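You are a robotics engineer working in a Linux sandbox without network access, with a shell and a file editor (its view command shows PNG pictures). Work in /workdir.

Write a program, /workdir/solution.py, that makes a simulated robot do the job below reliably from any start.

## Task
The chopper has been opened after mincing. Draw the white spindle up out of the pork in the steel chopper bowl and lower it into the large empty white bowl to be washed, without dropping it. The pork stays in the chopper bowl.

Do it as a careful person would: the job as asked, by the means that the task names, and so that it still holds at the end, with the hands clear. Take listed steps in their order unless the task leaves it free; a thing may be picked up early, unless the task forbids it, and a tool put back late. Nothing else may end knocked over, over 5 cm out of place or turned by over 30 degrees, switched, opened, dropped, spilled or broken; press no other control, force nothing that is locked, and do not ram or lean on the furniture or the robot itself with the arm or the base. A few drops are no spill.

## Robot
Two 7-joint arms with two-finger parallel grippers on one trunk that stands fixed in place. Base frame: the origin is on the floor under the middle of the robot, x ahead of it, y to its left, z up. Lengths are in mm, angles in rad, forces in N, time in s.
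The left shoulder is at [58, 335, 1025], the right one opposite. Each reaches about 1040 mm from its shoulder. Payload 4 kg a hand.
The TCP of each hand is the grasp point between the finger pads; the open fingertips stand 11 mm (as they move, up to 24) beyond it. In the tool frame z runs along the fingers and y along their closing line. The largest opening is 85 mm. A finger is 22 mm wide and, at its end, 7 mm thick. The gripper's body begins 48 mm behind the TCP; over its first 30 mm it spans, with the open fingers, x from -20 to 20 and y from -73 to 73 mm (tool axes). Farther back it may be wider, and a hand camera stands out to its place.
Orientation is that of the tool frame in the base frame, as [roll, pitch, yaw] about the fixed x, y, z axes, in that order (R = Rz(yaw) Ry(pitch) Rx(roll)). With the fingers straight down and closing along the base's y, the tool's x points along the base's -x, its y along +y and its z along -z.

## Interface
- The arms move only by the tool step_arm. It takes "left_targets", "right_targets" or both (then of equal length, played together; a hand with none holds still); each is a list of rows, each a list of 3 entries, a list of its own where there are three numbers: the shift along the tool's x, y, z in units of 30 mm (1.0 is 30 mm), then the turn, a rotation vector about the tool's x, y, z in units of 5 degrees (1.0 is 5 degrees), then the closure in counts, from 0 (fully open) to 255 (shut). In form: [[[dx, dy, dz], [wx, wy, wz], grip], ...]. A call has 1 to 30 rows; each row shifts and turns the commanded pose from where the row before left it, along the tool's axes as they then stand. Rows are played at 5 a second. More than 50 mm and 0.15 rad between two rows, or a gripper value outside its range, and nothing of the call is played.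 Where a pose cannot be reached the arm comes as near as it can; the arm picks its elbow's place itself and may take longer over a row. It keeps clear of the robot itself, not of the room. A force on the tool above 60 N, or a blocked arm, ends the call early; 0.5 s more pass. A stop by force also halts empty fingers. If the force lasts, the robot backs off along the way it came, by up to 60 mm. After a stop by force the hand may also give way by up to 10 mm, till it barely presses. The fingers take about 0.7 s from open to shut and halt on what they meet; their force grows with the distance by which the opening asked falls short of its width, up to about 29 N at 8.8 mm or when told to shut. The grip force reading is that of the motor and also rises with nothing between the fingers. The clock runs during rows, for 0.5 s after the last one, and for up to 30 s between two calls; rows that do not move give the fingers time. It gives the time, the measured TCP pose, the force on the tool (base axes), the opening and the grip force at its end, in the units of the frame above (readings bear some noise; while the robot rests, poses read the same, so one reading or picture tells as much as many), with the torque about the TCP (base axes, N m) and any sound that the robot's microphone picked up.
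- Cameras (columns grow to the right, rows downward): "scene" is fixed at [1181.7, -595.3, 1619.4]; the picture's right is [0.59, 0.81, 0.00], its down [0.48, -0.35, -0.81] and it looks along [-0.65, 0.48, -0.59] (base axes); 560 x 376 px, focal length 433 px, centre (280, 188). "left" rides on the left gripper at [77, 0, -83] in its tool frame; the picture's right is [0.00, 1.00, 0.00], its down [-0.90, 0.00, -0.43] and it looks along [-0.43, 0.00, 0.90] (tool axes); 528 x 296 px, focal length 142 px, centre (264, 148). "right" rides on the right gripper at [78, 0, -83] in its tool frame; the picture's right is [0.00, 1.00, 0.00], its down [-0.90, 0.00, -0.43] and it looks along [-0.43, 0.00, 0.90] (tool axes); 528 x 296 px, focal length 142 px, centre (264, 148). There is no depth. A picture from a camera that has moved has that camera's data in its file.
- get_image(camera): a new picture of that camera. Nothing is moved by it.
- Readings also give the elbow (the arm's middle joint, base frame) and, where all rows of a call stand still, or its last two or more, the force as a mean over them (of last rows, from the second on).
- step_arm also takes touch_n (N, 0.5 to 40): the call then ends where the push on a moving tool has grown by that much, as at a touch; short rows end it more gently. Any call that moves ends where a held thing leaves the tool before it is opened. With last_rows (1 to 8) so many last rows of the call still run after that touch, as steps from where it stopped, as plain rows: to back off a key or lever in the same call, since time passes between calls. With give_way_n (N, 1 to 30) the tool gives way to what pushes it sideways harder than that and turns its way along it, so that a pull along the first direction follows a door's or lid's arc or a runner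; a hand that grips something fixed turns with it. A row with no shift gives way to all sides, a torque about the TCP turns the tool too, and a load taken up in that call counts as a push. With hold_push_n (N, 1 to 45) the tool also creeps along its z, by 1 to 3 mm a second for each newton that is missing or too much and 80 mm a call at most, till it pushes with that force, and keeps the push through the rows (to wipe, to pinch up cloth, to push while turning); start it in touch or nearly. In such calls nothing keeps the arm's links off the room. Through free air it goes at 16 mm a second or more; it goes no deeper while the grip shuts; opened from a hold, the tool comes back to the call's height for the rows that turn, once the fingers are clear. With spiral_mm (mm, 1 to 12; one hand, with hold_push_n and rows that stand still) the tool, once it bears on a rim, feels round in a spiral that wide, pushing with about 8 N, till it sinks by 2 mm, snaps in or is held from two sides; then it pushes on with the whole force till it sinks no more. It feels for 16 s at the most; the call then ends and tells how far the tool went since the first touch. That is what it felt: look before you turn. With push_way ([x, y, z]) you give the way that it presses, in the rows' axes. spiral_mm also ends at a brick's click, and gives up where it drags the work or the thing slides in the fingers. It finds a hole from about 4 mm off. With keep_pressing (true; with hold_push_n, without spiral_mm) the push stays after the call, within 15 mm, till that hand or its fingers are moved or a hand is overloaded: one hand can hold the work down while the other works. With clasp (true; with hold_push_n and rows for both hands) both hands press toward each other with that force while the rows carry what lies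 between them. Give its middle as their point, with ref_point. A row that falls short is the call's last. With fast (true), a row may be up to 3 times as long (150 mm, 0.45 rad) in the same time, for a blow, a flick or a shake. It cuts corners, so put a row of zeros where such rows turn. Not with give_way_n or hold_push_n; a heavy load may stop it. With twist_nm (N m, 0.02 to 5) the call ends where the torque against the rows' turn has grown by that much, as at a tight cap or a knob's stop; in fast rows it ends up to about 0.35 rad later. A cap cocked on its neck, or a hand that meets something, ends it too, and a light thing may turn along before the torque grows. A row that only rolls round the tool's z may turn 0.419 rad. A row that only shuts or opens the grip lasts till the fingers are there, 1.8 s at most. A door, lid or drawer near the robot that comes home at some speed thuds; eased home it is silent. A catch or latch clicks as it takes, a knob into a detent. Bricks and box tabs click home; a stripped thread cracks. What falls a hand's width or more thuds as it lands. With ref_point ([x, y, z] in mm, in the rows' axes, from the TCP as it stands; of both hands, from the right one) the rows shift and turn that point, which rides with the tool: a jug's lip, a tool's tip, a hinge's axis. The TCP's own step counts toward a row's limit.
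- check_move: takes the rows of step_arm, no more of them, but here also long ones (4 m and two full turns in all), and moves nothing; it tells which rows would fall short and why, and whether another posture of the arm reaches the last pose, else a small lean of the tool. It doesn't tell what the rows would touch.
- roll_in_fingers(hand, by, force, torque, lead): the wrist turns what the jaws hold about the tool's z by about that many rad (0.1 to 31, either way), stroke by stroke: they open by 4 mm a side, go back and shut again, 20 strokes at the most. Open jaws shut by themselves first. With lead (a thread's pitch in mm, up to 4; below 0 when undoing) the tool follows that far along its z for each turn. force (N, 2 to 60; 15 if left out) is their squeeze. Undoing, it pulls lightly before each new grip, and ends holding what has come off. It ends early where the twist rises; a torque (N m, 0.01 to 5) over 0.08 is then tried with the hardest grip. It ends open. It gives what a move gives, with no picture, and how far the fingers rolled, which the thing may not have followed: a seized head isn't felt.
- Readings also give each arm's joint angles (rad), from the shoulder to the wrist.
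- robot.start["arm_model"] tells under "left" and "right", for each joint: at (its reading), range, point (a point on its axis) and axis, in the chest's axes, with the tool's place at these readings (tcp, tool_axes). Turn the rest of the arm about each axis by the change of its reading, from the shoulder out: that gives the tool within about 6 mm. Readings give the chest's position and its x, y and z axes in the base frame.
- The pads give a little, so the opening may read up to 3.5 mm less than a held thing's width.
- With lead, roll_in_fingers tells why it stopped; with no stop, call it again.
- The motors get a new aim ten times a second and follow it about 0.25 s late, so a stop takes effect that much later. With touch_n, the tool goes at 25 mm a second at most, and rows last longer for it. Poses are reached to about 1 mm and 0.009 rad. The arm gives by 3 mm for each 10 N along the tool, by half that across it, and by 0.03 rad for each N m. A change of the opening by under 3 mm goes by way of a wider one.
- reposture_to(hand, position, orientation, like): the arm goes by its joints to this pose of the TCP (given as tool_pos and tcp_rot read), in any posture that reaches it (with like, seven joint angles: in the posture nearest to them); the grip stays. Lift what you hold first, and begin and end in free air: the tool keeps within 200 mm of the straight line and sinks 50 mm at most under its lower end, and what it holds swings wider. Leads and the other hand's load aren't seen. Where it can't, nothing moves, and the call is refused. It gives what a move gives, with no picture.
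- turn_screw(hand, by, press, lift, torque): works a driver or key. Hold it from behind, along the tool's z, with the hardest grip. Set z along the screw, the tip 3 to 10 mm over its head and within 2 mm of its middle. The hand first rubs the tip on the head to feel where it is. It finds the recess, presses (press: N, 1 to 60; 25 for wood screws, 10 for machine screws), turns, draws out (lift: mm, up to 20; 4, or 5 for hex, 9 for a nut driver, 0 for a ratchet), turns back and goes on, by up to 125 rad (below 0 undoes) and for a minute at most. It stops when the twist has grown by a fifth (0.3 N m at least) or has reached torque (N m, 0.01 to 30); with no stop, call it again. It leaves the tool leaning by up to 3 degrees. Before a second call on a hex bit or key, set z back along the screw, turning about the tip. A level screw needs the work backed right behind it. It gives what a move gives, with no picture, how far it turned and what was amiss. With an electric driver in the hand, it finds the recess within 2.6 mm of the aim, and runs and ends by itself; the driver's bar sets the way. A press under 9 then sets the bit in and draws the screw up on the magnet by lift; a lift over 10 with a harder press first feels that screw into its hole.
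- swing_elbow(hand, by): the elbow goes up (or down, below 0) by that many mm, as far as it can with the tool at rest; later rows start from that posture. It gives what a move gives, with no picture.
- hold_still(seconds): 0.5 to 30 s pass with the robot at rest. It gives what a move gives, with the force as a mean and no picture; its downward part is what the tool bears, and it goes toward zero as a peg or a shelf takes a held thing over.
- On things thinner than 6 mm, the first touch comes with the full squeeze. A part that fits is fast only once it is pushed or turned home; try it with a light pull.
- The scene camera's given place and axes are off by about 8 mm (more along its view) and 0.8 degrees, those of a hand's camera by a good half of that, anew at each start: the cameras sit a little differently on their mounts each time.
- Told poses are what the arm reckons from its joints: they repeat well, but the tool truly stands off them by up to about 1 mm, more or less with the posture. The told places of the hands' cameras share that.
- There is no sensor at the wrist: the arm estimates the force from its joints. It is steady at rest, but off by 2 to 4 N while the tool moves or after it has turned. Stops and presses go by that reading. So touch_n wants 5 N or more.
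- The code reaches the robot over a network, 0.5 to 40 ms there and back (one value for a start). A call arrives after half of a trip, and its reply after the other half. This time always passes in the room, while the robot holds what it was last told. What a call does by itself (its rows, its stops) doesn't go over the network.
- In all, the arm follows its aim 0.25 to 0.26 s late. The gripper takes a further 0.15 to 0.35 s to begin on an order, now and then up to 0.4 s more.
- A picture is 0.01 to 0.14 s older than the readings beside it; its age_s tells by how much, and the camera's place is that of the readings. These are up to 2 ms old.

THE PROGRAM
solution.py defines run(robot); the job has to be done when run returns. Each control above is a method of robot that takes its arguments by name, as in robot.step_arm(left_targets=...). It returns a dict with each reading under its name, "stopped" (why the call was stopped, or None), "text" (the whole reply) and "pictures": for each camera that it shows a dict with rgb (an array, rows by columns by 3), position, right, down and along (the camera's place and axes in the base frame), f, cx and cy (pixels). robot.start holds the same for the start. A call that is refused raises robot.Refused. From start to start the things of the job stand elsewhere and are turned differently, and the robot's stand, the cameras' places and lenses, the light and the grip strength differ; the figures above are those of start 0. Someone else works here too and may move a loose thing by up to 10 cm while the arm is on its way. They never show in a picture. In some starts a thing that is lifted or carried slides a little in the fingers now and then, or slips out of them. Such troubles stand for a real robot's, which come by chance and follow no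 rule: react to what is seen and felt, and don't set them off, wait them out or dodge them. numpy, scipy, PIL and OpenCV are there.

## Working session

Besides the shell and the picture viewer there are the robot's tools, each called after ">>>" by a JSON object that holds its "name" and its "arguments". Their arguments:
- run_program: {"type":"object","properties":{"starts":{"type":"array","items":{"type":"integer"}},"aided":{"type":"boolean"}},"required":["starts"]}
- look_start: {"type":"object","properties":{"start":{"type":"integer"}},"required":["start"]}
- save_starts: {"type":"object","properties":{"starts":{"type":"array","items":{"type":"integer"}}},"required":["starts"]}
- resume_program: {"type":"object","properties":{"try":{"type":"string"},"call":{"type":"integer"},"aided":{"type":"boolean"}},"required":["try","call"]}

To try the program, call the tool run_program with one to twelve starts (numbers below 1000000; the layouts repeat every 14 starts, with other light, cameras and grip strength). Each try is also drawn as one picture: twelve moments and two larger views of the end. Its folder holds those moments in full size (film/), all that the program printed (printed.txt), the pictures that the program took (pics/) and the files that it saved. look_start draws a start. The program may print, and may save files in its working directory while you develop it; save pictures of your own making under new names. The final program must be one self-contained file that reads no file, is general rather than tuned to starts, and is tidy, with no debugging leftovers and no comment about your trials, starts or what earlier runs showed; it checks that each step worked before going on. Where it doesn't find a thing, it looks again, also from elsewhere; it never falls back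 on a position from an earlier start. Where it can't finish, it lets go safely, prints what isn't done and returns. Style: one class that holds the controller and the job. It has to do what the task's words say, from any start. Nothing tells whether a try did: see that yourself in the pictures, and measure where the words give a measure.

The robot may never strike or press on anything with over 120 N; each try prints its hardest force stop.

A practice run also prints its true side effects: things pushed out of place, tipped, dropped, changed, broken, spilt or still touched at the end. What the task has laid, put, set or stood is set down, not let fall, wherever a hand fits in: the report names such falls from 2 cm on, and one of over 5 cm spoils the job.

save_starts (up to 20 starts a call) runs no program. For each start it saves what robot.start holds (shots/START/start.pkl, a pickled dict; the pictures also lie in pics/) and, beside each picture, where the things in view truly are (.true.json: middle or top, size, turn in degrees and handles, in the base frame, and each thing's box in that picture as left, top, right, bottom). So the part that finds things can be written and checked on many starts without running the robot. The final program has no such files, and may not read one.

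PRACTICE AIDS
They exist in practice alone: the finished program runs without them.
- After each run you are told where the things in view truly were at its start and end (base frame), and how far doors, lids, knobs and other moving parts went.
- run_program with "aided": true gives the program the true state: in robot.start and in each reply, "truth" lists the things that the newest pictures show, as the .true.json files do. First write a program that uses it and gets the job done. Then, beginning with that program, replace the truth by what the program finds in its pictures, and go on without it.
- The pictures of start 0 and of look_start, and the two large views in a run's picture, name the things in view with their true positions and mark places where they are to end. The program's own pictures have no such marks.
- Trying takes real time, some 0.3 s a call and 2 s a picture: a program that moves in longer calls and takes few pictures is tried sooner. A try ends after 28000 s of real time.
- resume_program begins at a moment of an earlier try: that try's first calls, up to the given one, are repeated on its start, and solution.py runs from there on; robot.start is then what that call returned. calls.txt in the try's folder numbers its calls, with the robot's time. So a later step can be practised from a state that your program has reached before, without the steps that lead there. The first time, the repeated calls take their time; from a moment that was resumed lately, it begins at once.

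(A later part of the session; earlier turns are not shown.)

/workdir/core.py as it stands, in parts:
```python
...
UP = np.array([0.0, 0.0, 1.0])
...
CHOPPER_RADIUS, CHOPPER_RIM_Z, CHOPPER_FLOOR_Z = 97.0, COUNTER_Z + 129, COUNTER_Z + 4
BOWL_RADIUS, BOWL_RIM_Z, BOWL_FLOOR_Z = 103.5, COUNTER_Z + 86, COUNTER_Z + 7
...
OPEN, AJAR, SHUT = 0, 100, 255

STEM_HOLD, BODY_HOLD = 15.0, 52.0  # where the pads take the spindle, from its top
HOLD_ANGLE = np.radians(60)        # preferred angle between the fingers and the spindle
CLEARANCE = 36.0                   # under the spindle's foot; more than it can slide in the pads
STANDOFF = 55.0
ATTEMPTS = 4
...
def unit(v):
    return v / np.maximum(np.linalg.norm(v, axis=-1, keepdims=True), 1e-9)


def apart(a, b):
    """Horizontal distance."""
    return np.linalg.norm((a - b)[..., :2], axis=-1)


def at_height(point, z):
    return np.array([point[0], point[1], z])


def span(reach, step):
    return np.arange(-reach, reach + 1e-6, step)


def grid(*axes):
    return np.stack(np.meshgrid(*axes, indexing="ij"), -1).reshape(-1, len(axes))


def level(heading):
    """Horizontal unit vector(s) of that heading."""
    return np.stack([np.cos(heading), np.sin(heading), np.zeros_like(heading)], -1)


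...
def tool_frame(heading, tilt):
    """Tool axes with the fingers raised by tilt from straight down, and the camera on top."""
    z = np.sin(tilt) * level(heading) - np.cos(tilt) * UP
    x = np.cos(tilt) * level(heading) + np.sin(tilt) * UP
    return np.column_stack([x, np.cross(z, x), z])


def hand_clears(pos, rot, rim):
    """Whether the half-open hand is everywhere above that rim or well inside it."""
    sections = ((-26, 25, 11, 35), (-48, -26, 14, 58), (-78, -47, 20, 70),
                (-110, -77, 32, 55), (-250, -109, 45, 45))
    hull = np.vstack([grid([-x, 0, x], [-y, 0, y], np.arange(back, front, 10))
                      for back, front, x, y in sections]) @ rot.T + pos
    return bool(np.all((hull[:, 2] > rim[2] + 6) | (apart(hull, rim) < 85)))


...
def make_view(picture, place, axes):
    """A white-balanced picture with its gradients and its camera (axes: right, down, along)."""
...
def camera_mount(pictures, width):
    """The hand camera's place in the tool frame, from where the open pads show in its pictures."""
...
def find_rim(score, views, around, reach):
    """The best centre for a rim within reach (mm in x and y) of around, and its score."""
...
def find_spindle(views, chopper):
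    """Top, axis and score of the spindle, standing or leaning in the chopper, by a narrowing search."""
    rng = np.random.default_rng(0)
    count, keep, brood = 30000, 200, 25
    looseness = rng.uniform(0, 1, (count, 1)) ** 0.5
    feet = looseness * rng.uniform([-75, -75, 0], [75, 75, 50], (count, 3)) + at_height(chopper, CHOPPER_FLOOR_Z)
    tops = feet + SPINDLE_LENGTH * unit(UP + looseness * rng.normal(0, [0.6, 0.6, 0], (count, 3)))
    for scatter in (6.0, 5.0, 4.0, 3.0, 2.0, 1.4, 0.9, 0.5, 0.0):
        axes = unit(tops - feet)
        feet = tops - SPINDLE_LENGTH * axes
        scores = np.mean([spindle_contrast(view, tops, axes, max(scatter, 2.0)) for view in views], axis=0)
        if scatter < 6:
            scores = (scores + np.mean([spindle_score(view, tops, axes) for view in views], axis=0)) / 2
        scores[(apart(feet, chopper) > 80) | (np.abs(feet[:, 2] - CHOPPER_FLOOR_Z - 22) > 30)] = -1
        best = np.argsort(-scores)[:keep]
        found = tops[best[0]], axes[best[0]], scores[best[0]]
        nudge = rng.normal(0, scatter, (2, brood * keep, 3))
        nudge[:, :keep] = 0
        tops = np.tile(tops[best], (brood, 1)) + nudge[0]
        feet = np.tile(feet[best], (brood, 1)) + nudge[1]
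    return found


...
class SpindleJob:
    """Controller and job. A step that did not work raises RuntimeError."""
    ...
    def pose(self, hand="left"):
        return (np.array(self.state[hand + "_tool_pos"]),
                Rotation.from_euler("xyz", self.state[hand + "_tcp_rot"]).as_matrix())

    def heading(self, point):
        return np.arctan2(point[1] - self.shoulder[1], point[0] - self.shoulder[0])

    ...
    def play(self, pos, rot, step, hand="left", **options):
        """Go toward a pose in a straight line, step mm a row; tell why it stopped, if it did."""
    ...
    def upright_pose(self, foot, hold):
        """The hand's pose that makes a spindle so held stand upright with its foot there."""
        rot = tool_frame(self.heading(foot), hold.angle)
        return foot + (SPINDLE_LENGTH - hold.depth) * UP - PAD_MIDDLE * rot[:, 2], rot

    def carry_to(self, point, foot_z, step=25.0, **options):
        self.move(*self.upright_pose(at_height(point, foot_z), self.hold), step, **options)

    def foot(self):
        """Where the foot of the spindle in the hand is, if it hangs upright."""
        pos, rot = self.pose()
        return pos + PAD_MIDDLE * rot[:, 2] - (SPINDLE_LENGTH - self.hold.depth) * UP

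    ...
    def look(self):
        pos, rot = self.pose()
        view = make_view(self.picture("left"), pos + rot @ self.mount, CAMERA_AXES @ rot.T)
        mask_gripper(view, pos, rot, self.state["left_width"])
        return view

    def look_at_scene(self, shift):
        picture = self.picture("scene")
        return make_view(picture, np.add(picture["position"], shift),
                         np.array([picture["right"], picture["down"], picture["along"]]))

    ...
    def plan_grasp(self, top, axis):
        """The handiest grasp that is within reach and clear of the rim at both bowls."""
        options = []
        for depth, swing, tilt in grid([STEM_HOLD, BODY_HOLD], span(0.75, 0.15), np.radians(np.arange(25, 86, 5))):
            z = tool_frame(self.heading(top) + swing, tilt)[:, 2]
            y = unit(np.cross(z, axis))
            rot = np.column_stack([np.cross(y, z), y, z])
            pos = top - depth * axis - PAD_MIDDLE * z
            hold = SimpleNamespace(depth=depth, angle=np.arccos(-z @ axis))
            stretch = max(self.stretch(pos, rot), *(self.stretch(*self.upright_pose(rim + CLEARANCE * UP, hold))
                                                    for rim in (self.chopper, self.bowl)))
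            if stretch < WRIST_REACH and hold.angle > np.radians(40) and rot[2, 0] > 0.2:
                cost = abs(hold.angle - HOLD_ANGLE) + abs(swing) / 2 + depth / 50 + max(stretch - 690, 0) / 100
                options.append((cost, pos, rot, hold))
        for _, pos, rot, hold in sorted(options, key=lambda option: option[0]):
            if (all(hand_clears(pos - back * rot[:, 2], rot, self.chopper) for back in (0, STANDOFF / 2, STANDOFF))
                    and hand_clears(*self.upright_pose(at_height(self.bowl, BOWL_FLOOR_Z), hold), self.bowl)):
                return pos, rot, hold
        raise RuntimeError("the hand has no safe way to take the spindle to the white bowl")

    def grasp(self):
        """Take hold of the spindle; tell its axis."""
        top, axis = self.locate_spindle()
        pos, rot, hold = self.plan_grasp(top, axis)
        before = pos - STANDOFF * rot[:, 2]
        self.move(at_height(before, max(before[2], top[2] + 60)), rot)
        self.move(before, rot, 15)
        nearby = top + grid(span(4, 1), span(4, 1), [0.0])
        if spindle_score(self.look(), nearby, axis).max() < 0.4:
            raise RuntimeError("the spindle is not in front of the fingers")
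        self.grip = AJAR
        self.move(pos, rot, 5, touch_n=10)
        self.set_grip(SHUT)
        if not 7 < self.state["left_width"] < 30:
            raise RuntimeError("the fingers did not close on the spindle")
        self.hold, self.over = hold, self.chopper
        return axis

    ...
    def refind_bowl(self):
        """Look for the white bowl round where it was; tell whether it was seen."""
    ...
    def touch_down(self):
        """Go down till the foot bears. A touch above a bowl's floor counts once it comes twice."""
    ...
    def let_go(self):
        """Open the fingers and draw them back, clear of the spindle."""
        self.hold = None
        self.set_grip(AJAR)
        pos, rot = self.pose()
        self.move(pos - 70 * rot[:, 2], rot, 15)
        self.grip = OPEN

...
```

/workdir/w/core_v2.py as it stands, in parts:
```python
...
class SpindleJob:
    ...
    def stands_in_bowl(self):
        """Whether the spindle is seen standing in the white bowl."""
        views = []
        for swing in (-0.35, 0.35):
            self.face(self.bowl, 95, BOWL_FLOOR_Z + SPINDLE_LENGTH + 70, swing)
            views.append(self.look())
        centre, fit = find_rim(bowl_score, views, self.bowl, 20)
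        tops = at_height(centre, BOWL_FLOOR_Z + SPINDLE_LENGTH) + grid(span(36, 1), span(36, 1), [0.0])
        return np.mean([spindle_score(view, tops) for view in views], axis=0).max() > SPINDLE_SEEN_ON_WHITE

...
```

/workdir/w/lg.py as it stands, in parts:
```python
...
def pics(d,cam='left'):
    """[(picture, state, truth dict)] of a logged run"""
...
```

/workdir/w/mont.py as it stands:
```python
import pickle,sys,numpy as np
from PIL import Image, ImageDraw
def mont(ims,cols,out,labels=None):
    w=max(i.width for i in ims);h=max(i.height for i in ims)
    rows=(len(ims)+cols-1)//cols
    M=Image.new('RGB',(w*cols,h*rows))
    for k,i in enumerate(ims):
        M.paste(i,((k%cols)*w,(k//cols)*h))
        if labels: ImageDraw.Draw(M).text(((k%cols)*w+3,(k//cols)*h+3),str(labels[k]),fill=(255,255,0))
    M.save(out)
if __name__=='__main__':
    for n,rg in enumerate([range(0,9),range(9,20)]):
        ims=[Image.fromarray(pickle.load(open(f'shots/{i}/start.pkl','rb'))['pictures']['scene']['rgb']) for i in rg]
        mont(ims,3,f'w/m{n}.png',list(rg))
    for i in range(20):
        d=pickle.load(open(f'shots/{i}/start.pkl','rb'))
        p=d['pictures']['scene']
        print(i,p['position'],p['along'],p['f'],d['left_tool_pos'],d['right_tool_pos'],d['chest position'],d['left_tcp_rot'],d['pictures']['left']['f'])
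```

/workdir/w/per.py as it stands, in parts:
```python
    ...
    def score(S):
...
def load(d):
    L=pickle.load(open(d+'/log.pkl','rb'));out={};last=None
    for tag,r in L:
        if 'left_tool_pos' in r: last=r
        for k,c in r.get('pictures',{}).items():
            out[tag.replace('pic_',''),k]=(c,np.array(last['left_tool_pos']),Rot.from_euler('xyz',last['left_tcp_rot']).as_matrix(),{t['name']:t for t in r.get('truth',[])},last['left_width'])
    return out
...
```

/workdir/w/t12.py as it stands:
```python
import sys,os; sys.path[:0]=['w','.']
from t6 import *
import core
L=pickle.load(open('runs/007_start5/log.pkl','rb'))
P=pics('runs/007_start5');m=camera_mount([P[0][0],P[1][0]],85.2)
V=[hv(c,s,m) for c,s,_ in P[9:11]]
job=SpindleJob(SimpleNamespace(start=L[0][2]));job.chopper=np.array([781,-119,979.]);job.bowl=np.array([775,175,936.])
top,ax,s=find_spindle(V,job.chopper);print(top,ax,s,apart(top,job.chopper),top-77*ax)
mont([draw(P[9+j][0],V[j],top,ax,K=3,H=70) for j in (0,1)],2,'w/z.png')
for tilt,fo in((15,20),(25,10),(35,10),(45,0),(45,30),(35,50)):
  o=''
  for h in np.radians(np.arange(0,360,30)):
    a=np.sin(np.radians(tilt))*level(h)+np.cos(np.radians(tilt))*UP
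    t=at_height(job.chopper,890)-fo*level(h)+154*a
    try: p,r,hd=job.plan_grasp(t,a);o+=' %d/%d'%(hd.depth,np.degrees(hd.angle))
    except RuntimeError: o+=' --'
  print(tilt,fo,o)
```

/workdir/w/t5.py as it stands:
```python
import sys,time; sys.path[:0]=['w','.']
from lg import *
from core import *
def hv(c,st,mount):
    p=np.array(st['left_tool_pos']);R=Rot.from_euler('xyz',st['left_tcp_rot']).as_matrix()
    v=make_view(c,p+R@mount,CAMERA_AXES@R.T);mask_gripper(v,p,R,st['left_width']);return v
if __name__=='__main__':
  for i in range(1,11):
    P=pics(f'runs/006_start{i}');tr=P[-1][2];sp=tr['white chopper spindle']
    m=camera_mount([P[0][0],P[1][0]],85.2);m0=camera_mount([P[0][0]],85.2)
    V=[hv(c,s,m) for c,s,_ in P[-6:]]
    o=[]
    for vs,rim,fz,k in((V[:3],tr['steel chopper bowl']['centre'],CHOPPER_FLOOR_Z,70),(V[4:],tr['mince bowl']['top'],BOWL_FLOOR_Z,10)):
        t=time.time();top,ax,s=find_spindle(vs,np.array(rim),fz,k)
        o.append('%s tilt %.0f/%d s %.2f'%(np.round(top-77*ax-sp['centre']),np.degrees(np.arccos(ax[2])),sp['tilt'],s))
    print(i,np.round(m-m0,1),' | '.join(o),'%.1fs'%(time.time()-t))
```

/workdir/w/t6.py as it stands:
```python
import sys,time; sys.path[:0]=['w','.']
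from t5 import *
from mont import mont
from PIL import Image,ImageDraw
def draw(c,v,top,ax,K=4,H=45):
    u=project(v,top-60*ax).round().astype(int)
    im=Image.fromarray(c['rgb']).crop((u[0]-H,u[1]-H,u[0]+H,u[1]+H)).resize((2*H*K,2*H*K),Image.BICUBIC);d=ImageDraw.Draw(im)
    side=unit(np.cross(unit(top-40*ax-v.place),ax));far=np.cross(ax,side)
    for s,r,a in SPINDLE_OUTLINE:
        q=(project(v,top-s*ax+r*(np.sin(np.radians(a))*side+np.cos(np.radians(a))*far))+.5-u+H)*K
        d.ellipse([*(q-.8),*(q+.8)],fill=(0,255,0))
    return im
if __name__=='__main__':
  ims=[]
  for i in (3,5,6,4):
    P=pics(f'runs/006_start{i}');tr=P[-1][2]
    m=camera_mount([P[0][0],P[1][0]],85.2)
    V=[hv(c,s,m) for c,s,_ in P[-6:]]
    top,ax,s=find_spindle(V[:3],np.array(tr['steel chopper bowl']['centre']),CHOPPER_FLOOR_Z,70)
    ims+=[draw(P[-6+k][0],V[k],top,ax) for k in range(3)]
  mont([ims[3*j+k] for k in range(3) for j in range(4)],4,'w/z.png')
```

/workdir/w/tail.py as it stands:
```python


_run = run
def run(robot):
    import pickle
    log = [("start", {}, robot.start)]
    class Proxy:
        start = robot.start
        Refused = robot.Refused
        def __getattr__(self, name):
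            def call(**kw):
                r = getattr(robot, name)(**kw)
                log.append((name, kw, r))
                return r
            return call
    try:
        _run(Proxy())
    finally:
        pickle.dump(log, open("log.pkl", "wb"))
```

```bash
cd /workdir && python3 - <<'EOF'
from PIL import Image
import sys; sys.path.insert(0,'w')
from mont import mont
ims=[Image.open(p).convert('RGB') for p in('runs/010_start7/film/05_29s.png','runs/010_start12/film/05_31s.png')]
print([i.size for i in ims])
import pickle,numpy as np
out=[]
for im,d,c in zip(ims,('010_start7','010_start12'),([730,-90,1010],[780,-45,1010])):
    p=pickle.load(open(f'runs/{d}/log.pkl','rb'))[0][2]['pictures']['scene']
    v=np.array(c)-p['position'];k=im.width/560
    u=k*(p['cx']+p['f']*v@p['right']/(v@p['along']));w=k*(p['cy']+p['f']*v@p['down']/(v@p['along']))
    out.append(im.crop((int(u-90*k),int(w-90*k),int(u+90*k),int(w+90*k))).resize((540,540),Image.BICUBIC))
mont(out,2,'w/z.png')
EOF
```

```text
[(640, 400), (640, 400)]
```

View /workdir/w/z.png

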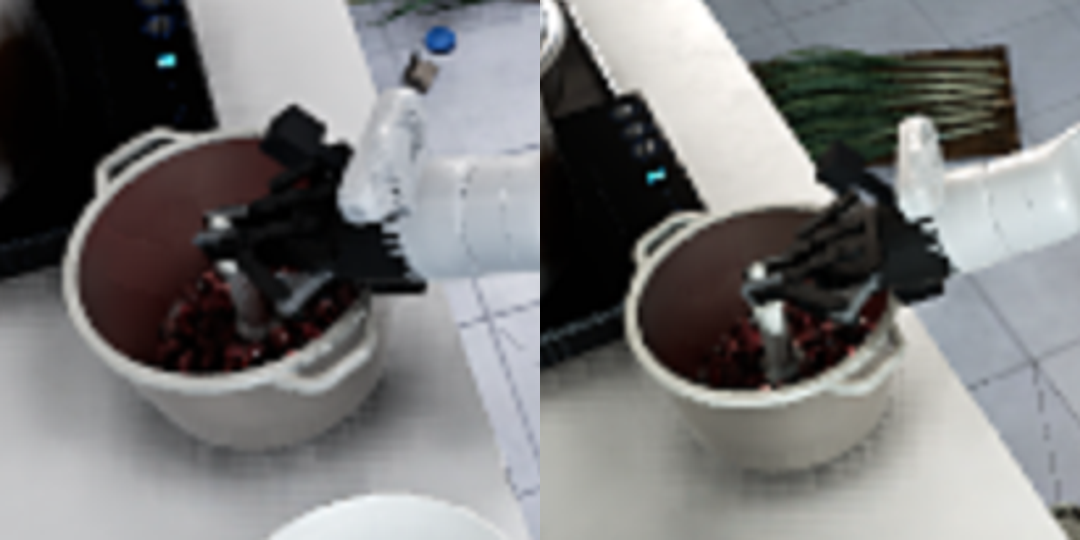

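```bash
cd /workdir && python3 - <<'EOF'
s=open('core.py').read()
def rep(a,b,n=1):
    global s
    assert s.count(a)==n,(a,s.count(a))
    s=s.replace(a,b)
rep('''(-110, -77, 32, 55), (-250, -109, 45, 45))''','''(-110, -77, 35, 55), (-250, -109, 57, 70))''')
rep("hull[:, 2] > rim[2] + 6","hull[:, 2] > rim[2] + 4")
rep('''STEM_HOLD, BODY_HOLD = 15.0, 52.0  # where the pads take the spindle, from its top
HOLD_ANGLE = np.radians(60)        # preferred angle between the fingers and the spindle
CLEARANCE = 36.0                   # under the spindle's foot; more than it can slide in the pads
''','''HOLD_DEPTHS = (15.0, 9.0, 52.0)  # where the pads may take the spindle, from its top; best first
HOLD_ANGLE = np.radians(60)      # preferred angle between the fingers and the spindle
CLEARANCE = 36.0                 # under the spindle's foot; more than it can slide in the pads
''')
rep("grid([STEM_HOLD, BODY_HOLD], span","grid(HOLD_DEPTHS, span")
rep('''                cost = abs(hold.angle - HOLD_ANGLE) + abs(swing) / 2 + depth / 50 + max(stretch - 690, 0) / 100
''','''                cost = (abs(hold.angle - HOLD_ANGLE) + abs(swing) / 2 + HOLD_DEPTHS.index(depth) / 3
                        + max(stretch - 705, 0) / 100)
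''')
open('core.py','w').write(s)
EOF
cat > w/t15.py <<'EOF'
import sys,os,time; sys.path[:0]=['w','.']
from t6 import *
L=pickle.load(open('runs/007_start5/log.pkl','rb'))
job=SpindleJob(SimpleNamespace(start=L[0][2]));job.chopper=np.array([781,-119,979.])
top=at_height(job.chopper,1008)
for d in(15,9):
    print(d,[(t,hand_clears(top-d*UP-5*tool_frame(-.5,np.radians(t))[:,2],tool_frame(-.5,np.radians(t)),job.chopper)) for t in(60,65,70,75)])
for c in([731,-19],[781,-119],[831,-169],[881,-219]):
  job.chopper=np.array([*c,979.]);o=''
  for x in(700,800,900,991,1010,1030,1045,1060):
    job.bowl=np.array([x,232,936.])
    try: p,r,h=job.plan_grasp(at_height(c,1008),UP);o+=' %d:%d/%d'%(x,h.depth,round(np.degrees(h.angle)))
    except RuntimeError: o+=' %d:--'%x
  print(c,o)
EOF
python3 w/t15.py; python3 w/t12.py | tail -6
```

```text
15 [(60, True), (65, True), (70, False), (75, False)]
9 [(60, True), (65, True), (70, True), (75, False)]
[731, -19]  700:15/60 800:15/60 900:15/60 991:15/60 1010:15/65 1030:15/65 1045:9/70 1060:--
[781, -119]  700:15/60 800:15/60 900:15/60 991:15/60 1010:15/65 1030:15/65 1045:9/70 1060:--
[831, -169]  700:15/60 800:15/60 900:15/60 991:15/60 1010:15/65 1030:15/65 1045:9/70 1060:--
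[881, -219]  700:-- 800:-- 900:-- 991:-- 1010:-- 1030:-- 1045:-- 1060:--
15 20  15/58 15/58 15/60 15/58 15/61 15/60 15/57 15/59 15/62 15/59 15/58 15/59
25 10  15/67 15/60 15/59 15/55 15/49 15/50 15/50 15/57 15/61 15/62 15/68 15/69
35 10  9/88 52/62 -- -- -- -- -- -- -- 52/61 9/83 15/79
45 0  -- -- -- -- -- -- -- -- -- -- -- --
45 30  -- -- -- -- -- -- -- -- -- -- -- --
35 50  15/71 15/63 15/58 15/56 15/48 -- 15/51 15/58 15/60 15/65 15/72 15/74
```

```bash
cd /workdir && cat > w/tail_shift.py <<'EOF'


_Job = SpindleJob
class SpindleJob(_Job):
    def plan_grasp(self, top, axis):
        bowl = self.bowl
        self.bowl = at_height(self.shoulder + (992 if bowl[0] > 950 else 972) * level(self.heading(bowl)), bowl[2])
        r = super().plan_grasp(top, axis)
        self.bowl = bowl
        print("hold", r[2].depth, np.degrees(r[2].angle).round())
        return r
EOF
cat core.py w/tail_shift.py w/tail.py > solution.py
```

```text
(no output)
```

>>> {"name": "run_program", "arguments": {"starts": [8,12], "aided": true}}

```text
start 8: the program ran to its end; ended at 61 s after 33 calls; force stops 0; side effects: none; picture: runs/011_start8/film.png
truly, at the start (base frame, mm): white chopper spindle middle [831.0, -169.0, 931.0], turned -90.0 degrees; mince bowl top [892.0, 128.0, 857.0], turned 178.0 degrees
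truly, at the end (base frame, mm): white chopper spindle middle [895.0, 126.0, 934.0], turned -72.0 degrees; mince bowl top [892.0, 128.0, 857.0], turned 178.0 degrees; large white bowl middle [892.0, 128.0, 893.0], turned 178.0 degrees; steel chopper bowl middle [831.0, -169.0, 916.0], turned -66.0 degrees; yellow gas hose middle [940.0, 354.0, 827.0]
truly, parts that move: top left drawer unit drawer slides from 0 (shut) to 495 (open) mm: 0 at the start, 0 to 0 on the way, 0 at the end; cooker less key slides from 0 (shut) to 2 (open) mm: -0 at the start, -0 to -0 on the way, -0 at the end; cooker more key slides from 0 (shut) to 2 (open) mm: -0 at the start, -0 to -0 on the way, -0 at the end; cooker power key slides from 0 (shut) to 2 (open) mm: -0 at the start, -0 to -0 on the way, -0 at the end
hold 15.0 65.0
The spindle is in the white bowl.

start 12: the program ran to its end; ended at 60 s after 33 calls; force stops 0; side effects: none; picture: runs/011_start12/film.png
truly, at the start (base frame, mm): white chopper spindle middle [831.0, -69.0, 931.0], turned -90.0 degrees; mince bowl top [991.0, 232.0, 857.0], turned 179.0 degrees; steel chopper bowl middle [831.0, -69.0, 916.0], turned -66.0 degrees
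truly, at the end (base frame, mm): white chopper spindle middle [979.0, 230.0, 934.0], turned -67.0 degrees; mince bowl top [991.0, 232.0, 857.0], turned 179.0 degrees; large white bowl middle [991.0, 232.0, 893.0], turned 179.0 degrees; steel chopper bowl middle [831.0, -69.0, 916.0], turned -66.0 degrees; yellow gas hose middle [940.0, 453.0, 827.0]; black wire rack middle [1197.0, 171.0, 902.0], turned -89.0 degrees; sponge middle [1218.0, 190.0, 908.0]; white drip tray middle [1190.0, 171.0, 870.0], turned -89.0 degrees; granite stone middle [1129.0, 416.0, 870.0], turned -90.0 degrees
truly, parts that move: cooker less key slides from 0 (shut) to 2 (open) mm: -0 at the start, -0 to -0 on the way, -0 at the end; cooker more key slides from 0 (shut) to 2 (open) mm: -0 at the start, -0 to -0 on the way, -0 at the end; top left drawer unit drawer slides from 0 (shut) to 495 (open) mm: 0 at the start, 0 to 0 on the way, 0 at the end
hold 9.0 70.0
The spindle is in the white bowl.
```

```bash
cd /workdir && sed -n '1,48p' core.py && sed -n '/^class SpindleJob/,/def carry_to/p' core.py | sed -n '1,16p' && sed -n '/def refind_bowl/,$p' core.py; awk 'length>110' core.py | wc -l; python3 -m pyflakes core.py 2>&1 | head
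```

```text
"""Draw the chopper's spindle out of the pork and stand it in the large white bowl.

The left hand does the job, tilted forward with its camera on top. The bowls are found by their
rims and the spindle by its outline. Lengths are in mm, in the base frame unless said otherwise.
"""
from types import SimpleNamespace

import cv2
import numpy as np
from scipy.ndimage import map_coordinates
from scipy.spatial.transform import Rotation

UP = np.array([0.0, 0.0, 1.0])

# Sizes of the things, and heights on the counter that they stand on.
COUNTER_Z = 850.0
CHOPPER_RADIUS, CHOPPER_RIM_Z, CHOPPER_FLOOR_Z = 97.0, COUNTER_Z + 129, COUNTER_Z + 4
BOWL_RADIUS, BOWL_RIM_Z, BOWL_FLOOR_Z = 103.5, COUNTER_Z + 86, COUNTER_Z + 7
SPINDLE_LENGTH = 154.0
# Points of the spindle's outline: distance from the top, radius, degrees round from the far side.
SPINDLE_OUTLINE = np.array([
    (down, radius, side * angle)
    for downs, radius, angles in (([0], 6.5, [0, 25, 55]), ([3, 9, 15, 21], 6.5, [90]),
                                  ([36], 13, [50, 70, 90]), (range(52, 100, 11), 12, [90]),
                                  ([114], 19, [60, 90]), ([140, 150], 17, [90]), ([154], 17, [150]))
    for down in downs for angle in angles for side in (1, -1)])
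# The same for the near edges of its collar and its flange, which have shade under them.
SPINDLE_LEDGES = np.array([(down, radius, angle)
                           for down, radius, arc in ((35, 13, 25), (112, 19, 50), (119, 19, 50))
                           for angle in range(180 - arc, 181 + arc, 25)])

# The hand, in the tool frame.
CAMERA_PLACE = np.array([77.0, 0.0, -83.2])
CAMERA_AXES = np.array([[0.0, 1.0, 0.0], [-0.9027, 0.0, -0.4304], [-0.4304, 0.0, 0.9027]])
PAD_MIDDLE = 5.0
WRIST_TO_TCP, WRIST_REACH = 310.0, 728.0
OPEN, AJAR, SHUT = 0, 100, 255

HOLD_DEPTHS = (15.0, 9.0, 52.0)  # where the pads may take the spindle, from its top; best first
HOLD_ANGLE = np.radians(60)      # preferred angle between the fingers and the spindle
CLEARANCE = 36.0                 # under the spindle's foot; more than it can slide in the pads
STANDOFF = 55.0
ATTEMPTS = 4

# The least scores at which a thing counts as seen.
CHOPPER_SEEN, BOWL_SEEN, SPINDLE_SEEN, SPINDLE_SEEN_ON_WHITE = 0.5, 0.5, 0.5, 0.28


class SpindleJob:
    """Controller and job. A step that did not work raises RuntimeError."""

    def __init__(self, robot):
        self.robot = robot
        self.state = robot.start
        self.shoulder = np.add(robot.start["chest position"], robot.start["arm_model"]["left"]["point"][1])
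        self.grip = OPEN
        self.mount = None            # the hand camera's place in the tool frame
        self.scene_shift = None      # what brings the scene camera into line with the hand's
        self.chopper = None          # middle of the chopper's rim
        self.bowl = None             # middle of the white bowl's rim
        self.hold = None             # how the spindle sits in the hand, while it does
        self.over = None             # middle of the rim that the spindle was last held over
        self.slipped = False         # whether the spindle ever left the shut fingers

    def refind_bowl(self):
        """Look for the white bowl round where it was; tell whether it was seen."""
        views = [self.look()]
        if self.scene_shift is not None:
            views.append(self.look_at_scene(self.scene_shift))
        centre, fit = max((find_rim(bowl_score, [view], self.bowl, 125) for view in views),
                          key=lambda found: found[1])
        if fit > BOWL_SEEN:
            self.bowl = centre
        return fit > BOWL_SEEN

    def centre_over_bowl(self):
        """Bring the spindle over the middle of the white bowl, wherever that stands by now."""
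        for back in (40, 40, 80, 40, 120, 40):
            expected = self.bowl
            self.carry_to(expected - back * level(self.heading(expected)), BOWL_RIM_Z + CLEARANCE)
            if self.refind_bowl() and apart(self.bowl, expected) < 15:
                self.carry_to(self.bowl, BOWL_RIM_Z + CLEARANCE)
                return
        raise RuntimeError("the white bowl is not to be seen under the hand")

    def bring_into_bowl(self):
        """Carry the spindle across and down into the white bowl; rise again if that has moved."""
        self.carry_to(self.chopper + 185 * unit(self.bowl - self.chopper), CHOPPER_RIM_Z + CLEARANCE)
        for _ in range(ATTEMPTS):
            self.centre_over_bowl()
            inside = at_height(self.bowl, BOWL_FLOOR_Z + CLEARANCE)
            touched = self.play(*self.upright_pose(inside, self.hold), 5, touch_n=10)
            centre, fit = find_rim(bowl_score, [self.look()], self.bowl, 125)
            moved = fit > BOWL_SEEN and apart(centre, self.bowl) > 18
            if not touched and not moved:
                self.over = self.bowl
                return
            self.carry_to(self.foot(), BOWL_RIM_Z + CLEARANCE, 15)
        raise RuntimeError("the way down into the white bowl is not free")

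    def touch_down(self):
        """Go down till the foot bears. A touch above a bowl's floor counts once it comes twice."""
        last = np.inf
        for _ in range(5):
            pos, rot = self.pose()
            touched = self.play(pos - (self.foot()[2] - COUNTER_Z + 6) * UP, rot, 2, touch_n=5)
            height = self.foot()[2] - BOWL_FLOOR_Z
            if not touched:
                break
            if height < 4 or last - height < 2:
                return
            last = height
        raise RuntimeError("the spindle's foot met no floor")

    def let_go(self):
        """Open the fingers and draw them back, clear of the spindle."""
        self.hold = None
        self.set_grip(AJAR)
        pos, rot = self.pose()
        self.move(pos - 70 * rot[:, 2], rot, 15)
        self.grip = OPEN

    def seen_in_bowl(self):
        """Whether the spindle is seen in the white bowl."""
        views = []
        for swing in (-0.35, 0.35):
            self.face(self.bowl, 95, BOWL_FLOOR_Z + SPINDLE_LENGTH + 70, swing)
            views.append(self.look())
        centre, _ = find_rim(bowl_score, views, self.bowl, 20)
        tops = at_height(centre, BOWL_FLOOR_Z + SPINDLE_LENGTH) + grid(span(36, 1), span(36, 1), [0.0])
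        scores = np.mean([spindle_score_on_white(view, tops) for view in views], axis=0)
        return scores.max() > SPINDLE_SEEN_ON_WHITE

    def withdraw(self):
        """Raise the empty hand clear of everything on the counter."""
        pos, rot = self.pose()
        if self.grip != OPEN:
            self.let_go()
            pos, rot = self.pose()
        self.move(at_height(pos - 40 * level(self.heading(pos)), max(pos[2], CHOPPER_RIM_Z + 140)), rot)

    def carry_back(self):
        """Bring the held spindle over the bowl that it was last over."""
        if apart(self.foot(), self.over) > 60:
            self.carry_to(self.foot(), CHOPPER_RIM_Z + CLEARANCE)
            self.carry_to(self.over, CHOPPER_RIM_Z + CLEARANCE)

    def attempt(self):
        """One go at the job, from whatever state the one before has left."""
        self.get_ready()
        self.survey()
        if self.over is not None and self.seen_in_bowl():
            return
        self.draw_out(self.grasp())
        self.bring_into_bowl()
        self.touch_down()
        self.let_go()
        if not self.seen_in_bowl():
            raise RuntimeError("the spindle is not to be seen in the white bowl")

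    def worked(self, step):
        """Run a step; tell whether it worked, and print what was amiss."""
        try:
            step()
        except (RuntimeError, self.robot.Refused) as trouble:
            print(f"Trouble: {trouble}")
            return False
        return True

    def run(self):
        for _ in range(ATTEMPTS):
            placed = self.worked(self.attempt)
            for step in (self.carry_back, self.touch_down):
                if self.hold:
                    self.worked(step)
            if self.worked(self.withdraw) and placed:
                print("The spindle is in the white bowl" + (", but it slipped on the way." if self.slipped else "."))
                return
        print("Not done:", "the hand is not clear." if placed else "the spindle was not seen in the white bowl.")


def run(robot):
    SpindleJob(robot).run()
5
python3.13: No module named pyflakes
```

```bash
cd /workdir && cat > w/t16.py <<'EOF'
import sys,glob; sys.path[:0]=['w','.']
from t6 import *
B={0:(822,200),1:(793,261),2:(763,214),3:(786,179),4:(780,215),5:(775,175),6:(758,188),7:(765,165),8:(892,128),9:(849,202),10:(807,239),11:(786,197),12:(991,232),13:(835,198)}
for d in sorted(glob.glob('runs/008_start*')+glob.glob('runs/011_start*')+glob.glob('runs/010_start*')):
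    b=np.array([*B[int(d.split('start')[1])%14],936.])
    P=pics(d)[:8];m=camera_mount([P[0][0],P[1][0]],85.2);S=pics(d,'scene')
    V=[hv(c,s,m) for c,s,_ in P]
    sv=lambda p,sh:make_view(p,np.add(p['position'],sh),np.array([p['right'],p['down'],p['along']]))
    c0,f0=find_rim(bowl_score,[V[2]],b,50);sh=c0-find_rim(bowl_score,[sv(S[1][0],0)],c0,50)[0]
    R=[(c0,f0),find_rim(bowl_score,[V[6]],c0,125),find_rim(bowl_score,[sv(S[2][0],sh)],c0,125),find_rim(bowl_score,[V[7]],c0,125)]
    print(d[5:],' | '.join('%s %3d %3d %.2f'%(n,*(c-b)[:2],f) for n,(c,f) in zip(('survey','hand','scene','low'),R)))
EOF
python3 w/t16.py
```

```text
008_start30 survey  -7  -3 0.83 | hand  -2  -1 0.71 | scene  -7  -3 0.55 | low  -2  -3 0.71
008_start31 survey  -4   3 0.88 | hand  -1   0 0.80 | scene   0   2 0.72 | low   0   0 0.86
008_start32 survey  -3  -4 0.90 | hand  -1   1 0.93 | scene  -3  -4 0.68 | low  -1   0 0.95
008_start33 survey  -1  -4 0.59 | hand   0  -4 0.58 | scene   0  -3 0.50 | low   0  -1 0.61
008_start34 survey  -1  -1 0.90 | hand   2   0 0.89 | scene  -1  -1 0.54 | low   1   0 0.91
008_start35 survey  -1  -1 0.66 | hand   0  -1 0.54 | scene  -1  -1 0.79 | low   0  -2 0.67
008_start36 survey  -8   6 0.84 | hand   1   3 0.82 | scene  -8   6 0.69 | low   1   2 0.82
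008_start37 survey  -1   0 0.75 | hand   0   3 0.69 | scene   1  -2 0.48 | low   1   1 0.77
008_start38 survey   2  -2 0.79 | hand   3  -1 0.81 | scene   4  -3 0.54 | low   1   0 0.88
008_start39 survey   1  -2 0.86 | hand   1   2 0.64 | scene   1  -2 0.71 | low   1   1 0.68
008_start40 survey  -7  -4 0.82 | hand   2  -1 0.88 | scene  -6  -5 0.66 | low   0   2 0.92
008_start41 survey  -6  -2 0.90 | hand   1   0 0.59 | scene  -5  -2 0.63 | low   0  -3 0.79
010_start12 survey -14   0 0.83 | hand   0   0 0.55 | scene -15   1 0.71 | low  -3  -2 0.96
010_start3 survey  -4  -2 0.89 | hand   0  -2 0.92 | scene  -5  -1 0.63 | low  -1   0 0.65
010_start5 survey   3  -5 0.71 | hand   1  -1 0.68 | scene   3  -4 0.74 | low   3  -1 0.76
010_start6 survey  -3   2 0.89 | hand   0   1 0.87 | scene  -2   1 0.62 | low  -1  -3 0.62
010_start7 survey  -3  -1 0.87 | hand  90  14 0.49 | scene  -1   0 0.51 | low   3  -2 0.51
010_start8 survey  -3  -2 0.86 | hand  41   9 0.51 | scene  -2  -2 0.64 | low   3  -1 0.64
011_start12 survey -14   1 0.82 | hand   1  -1 0.49 | scene -16   0 0.72 | low  -1  -2 0.89
011_start8 survey  -3  -2 0.86 | hand   3  -1 0.65 | scene  -3  -2 0.63 | low   1  -1 0.81
```

```bash
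cd /workdir && python3 - <<'EOF'
s=open('w/t16.py').read()
a=s.index("    R=[")
s=s[:a]+'''    def false(views,around,reach,score=bowl_score,b=b):
        C=around+grid(span(reach[0],5),span(reach[1],5),[0.]);C=C[apart(C,b)>30]
        return np.mean([score(v,C) for v in views],0).max()
    both=[V[6],sv(S[2][0],sh)];c,f=find_rim(bowl_score,both,c0,125)
    ch,cf=find_rim(chopper_score,[V[2]],np.array([838,50,979.]),(280,550))
    print(d[5:],'survey %.2f/%.2f chopper %.2f/%.2f both %3d %3d %.2f/%.2f low false %.2f'%(f0,false([V[2]],np.array([838,50,936.]),(280,550)),cf,false([V[2]],np.array([838,50,979.]),(280,550),chopper_score,ch),*(c-b)[:2],f,false(both,c0,(125,125)),false([V[7]],c0,(125,125))))
'''
open('w/t17.py','w').write(s)
EOF
python3 w/t17.py
```

```text
008_start30 survey 0.83/0.31 chopper 0.93/0.31 both  -2  -2 0.57/0.18 low false 0.34
008_start31 survey 0.88/0.27 chopper 0.90/0.34 both   0   2 0.75/0.19 low false 0.30
008_start32 survey 0.90/0.28 chopper 0.88/0.37 both  -2  -3 0.76/0.22 low false 0.30
008_start33 survey 0.59/0.30 chopper 0.92/0.36 both   0  -3 0.54/0.16 low false 0.33
008_start34 survey 0.90/0.31 chopper 0.95/0.32 both  -1  -1 0.66/0.19 low false 0.34
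008_start35 survey 0.66/0.26 chopper 0.95/0.38 both  -1  -1 0.66/0.20 low false 0.34
008_start36 survey 0.84/0.31 chopper 0.88/0.25 both   0   3 0.56/0.30 low false 0.49
008_start37 survey 0.75/0.29 chopper 0.96/0.31 both  -1   2 0.55/0.22 low false 0.39
008_start38 survey 0.79/0.30 chopper 0.92/0.35 both   4  -3 0.61/0.19 low false 0.31
008_start39 survey 0.86/0.25 chopper 0.94/0.38 both   2  -1 0.66/0.20 low false 0.37
008_start40 survey 0.82/0.26 chopper 0.96/0.33 both  -2  -5 0.63/0.12 low false 0.21
008_start41 survey 0.90/0.38 chopper 0.91/0.28 both  -1   0 0.47/0.24 low false 0.37
010_start12 survey 0.83/0.43 chopper 0.85/0.38 both   2   0 0.41/0.14 low false 0.23
010_start3 survey 0.89/0.30 chopper 0.96/0.37 both  -3  -1 0.71/0.18 low false 0.35
010_start5 survey 0.71/0.25 chopper 0.97/0.38 both   3  -3 0.66/0.16 low false 0.31
010_start6 survey 0.89/0.28 chopper 0.95/0.34 both  -1   1 0.72/0.16 low false 0.37
010_start7 survey 0.87/0.30 chopper 0.89/0.33 both  -1   0 0.26/0.23 low false 0.45
010_start8 survey 0.86/0.30 chopper 0.92/0.29 both   2   0 0.39/0.29 low false 0.43
011_start12 survey 0.82/0.39 chopper 0.85/0.39 both  -9   2 0.41/0.14 low false 0.32
011_start8 survey 0.86/0.33 chopper 0.92/0.30 both   3  -1 0.54/0.26 low false 0.39
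```

```bash
cd /workdir && python3 - <<'EOF'
s=open('core.py').read()
def rep(a,b,n=1):
    global s
    assert s.count(a)==n,(a,s.count(a))
    s=s.replace(a,b)
a=s.index("    def refind_bowl(self):")
b=s.index("    def touch_down(self):")
s=s[:a]+'''    def confirm_bowl(self, views):
        """Bring the white bowl's place up to date; tell whether it is seen about where it was."""
        near, near_fit = find_rim(bowl_score, views, self.bowl, 15)
        far, far_fit = find_rim(bowl_score, views, self.bowl, 125)
        if near_fit > max(BOWL_SEEN_AGAIN, 0.8 * far_fit):
            self.bowl = near
            return True
        if far_fit > BOWL_SEEN_AGAIN:
            self.bowl = far
        return False

    def centre_over_bowl(self):
        """Bring the spindle over the middle of the white bowl, wherever that stands by now."""
        for back in (40, 40, 80, 40, 120, 40):
            self.carry_to(self.bowl - back * level(self.heading(self.bowl)), BOWL_RIM_Z + CLEARANCE)
            views = [self.look()]
            if self.scene_shift is not None:
                views.append(self.look_at_scene(self.scene_shift))
            if self.confirm_bowl(views):
                self.carry_to(self.bowl, BOWL_RIM_Z + CLEARANCE)
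                return
        raise RuntimeError("the white bowl is not to be seen under the hand")

    def bring_into_bowl(self):
        """Carry the spindle across and down into the white bowl; rise again if that has moved."""
        self.carry_to(self.chopper + 185 * unit(self.bowl - self.chopper), CHOPPER_RIM_Z + CLEARANCE)
        for _ in range(ATTEMPTS):
            self.centre_over_bowl()
            inside = at_height(self.bowl, BOWL_FLOOR_Z + CLEARANCE)
            touched = self.play(*self.upright_pose(inside, self.hold), 5, touch_n=10)
            if not touched and self.confirm_bowl([self.look()]):
                self.over = self.bowl
                self.carry_to(self.bowl, inside[2], 5)
                return
            self.carry_to(self.foot(), BOWL_RIM_Z + CLEARANCE, 15)
        raise RuntimeError("the way down into the white bowl is not free")

'''+s[b:]
rep('''CHOPPER_SEEN, BOWL_SEEN, SPINDLE_SEEN, SPINDLE_SEEN_ON_WHITE = 0.5, 0.5, 0.5, 0.28
''','''CHOPPER_SEEN = 0.5
BOWL_SEEN, BOWL_SEEN_AGAIN = 0.46, 0.3
SPINDLE_SEEN, SPINDLE_SEEN_AGAIN, SPINDLE_SEEN_ON_WHITE = 0.5, 0.4, 0.28
''')
rep("# The least scores at which a thing counts as seen.","# The least scores at which a thing counts as seen; less will do near where it was just seen.")
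rep("nearby, axis).max() < 0.4:","nearby, axis).max() < SPINDLE_SEEN_AGAIN:")
rep("centre, _ = find_rim(bowl_score, views, self.bowl, 20)","centre, fit = find_rim(bowl_score, views, self.bowl, 20)")
rep("return scores.max() > SPINDLE_SEEN_ON_WHITE","return fit > BOWL_SEEN_AGAIN and scores.max() > SPINDLE_SEEN_ON_WHITE")
rep('''        pos, rot = self.pose()
        if self.grip != OPEN:
            self.let_go()
            pos, rot = self.pose()
''','''        if self.grip != OPEN:
            self.let_go()
        pos, rot = self.pose()
''')
rep('"""Raise the empty hand clear of everything on the counter."""','"""Let go, and raise the hand clear of everything on the counter."""')
rep('''                print("The spindle is in the white bowl" + (", but it slipped on the way." if self.slipped else "."))
                return
        print("Not done:", "the hand is not clear." if placed else "the spindle was not seen in the white bowl.")
''','''                mishap = ", but it was dropped on the way" if self.slipped else ""
                print(f"The spindle is in the white bowl{mishap}.")
                return
        amiss = "the hand is not clear" if placed else "the spindle was not seen in the white bowl"
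        print(f"Not done: {amiss}.")
''')
rep('''    feet = looseness * rng.uniform([-75, -75, 0], [75, 75, 50], (count, 3)) + at_height(chopper, CHOPPER_FLOOR_Z)
''','''    home = at_height(chopper, CHOPPER_FLOOR_Z)
    feet = home + looseness * rng.uniform([-75, -75, 0], [75, 75, 50], (count, 3))
''')
rep('''        for depth, swing, tilt in grid(HOLD_DEPTHS, span(0.75, 0.15), np.radians(np.arange(25, 86, 5))):
''','''        tilts = np.radians(np.arange(25, 86, 5))
        for depth, swing, tilt in grid(HOLD_DEPTHS, span(0.75, 0.15), tilts):
''')
rep('''            stretch = max(self.stretch(pos, rot), *(self.stretch(*self.upright_pose(rim + CLEARANCE * UP, hold))
                                                    for rim in (self.chopper, self.bowl)))
''','''            raised = [self.upright_pose(rim + CLEARANCE * UP, hold) for rim in (self.chopper, self.bowl)]
            stretch = max(self.stretch(*pose) for pose in [(pos, rot), *raised])
''')
rep('''            if (all(hand_clears(pos - back * rot[:, 2], rot, self.chopper) for back in (0, STANDOFF / 2, STANDOFF))
                    and hand_clears(*self.upright_pose(at_height(self.bowl, BOWL_FLOOR_Z), hold), self.bowl)):
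''','''            way_in = [pos - back * rot[:, 2] for back in (0, STANDOFF / 2, STANDOFF)]
            set_down = self.upright_pose(at_height(self.bowl, BOWL_FLOOR_Z), hold)
            if all(hand_clears(p, rot, self.chopper) for p in way_in) and hand_clears(*set_down, self.bowl):
''')
open('core.py','w').write(s)
EOF
awk 'length>110' core.py; python3 w/t15.py | head -2; cp core.py solution.py; python3 -c "print([n%14 for n in [42,43,4244,74847,100314,205093,333346,470001,512912,699981,845092,930103]])"
```

```text
15 [(60, True), (65, True), (70, False), (75, False)]
9 [(60, True), (65, True), (70, True), (75, False)]
[0, 1, 2, 3, 4, 7, 6, 7, 8, 9, 10, 13]
```

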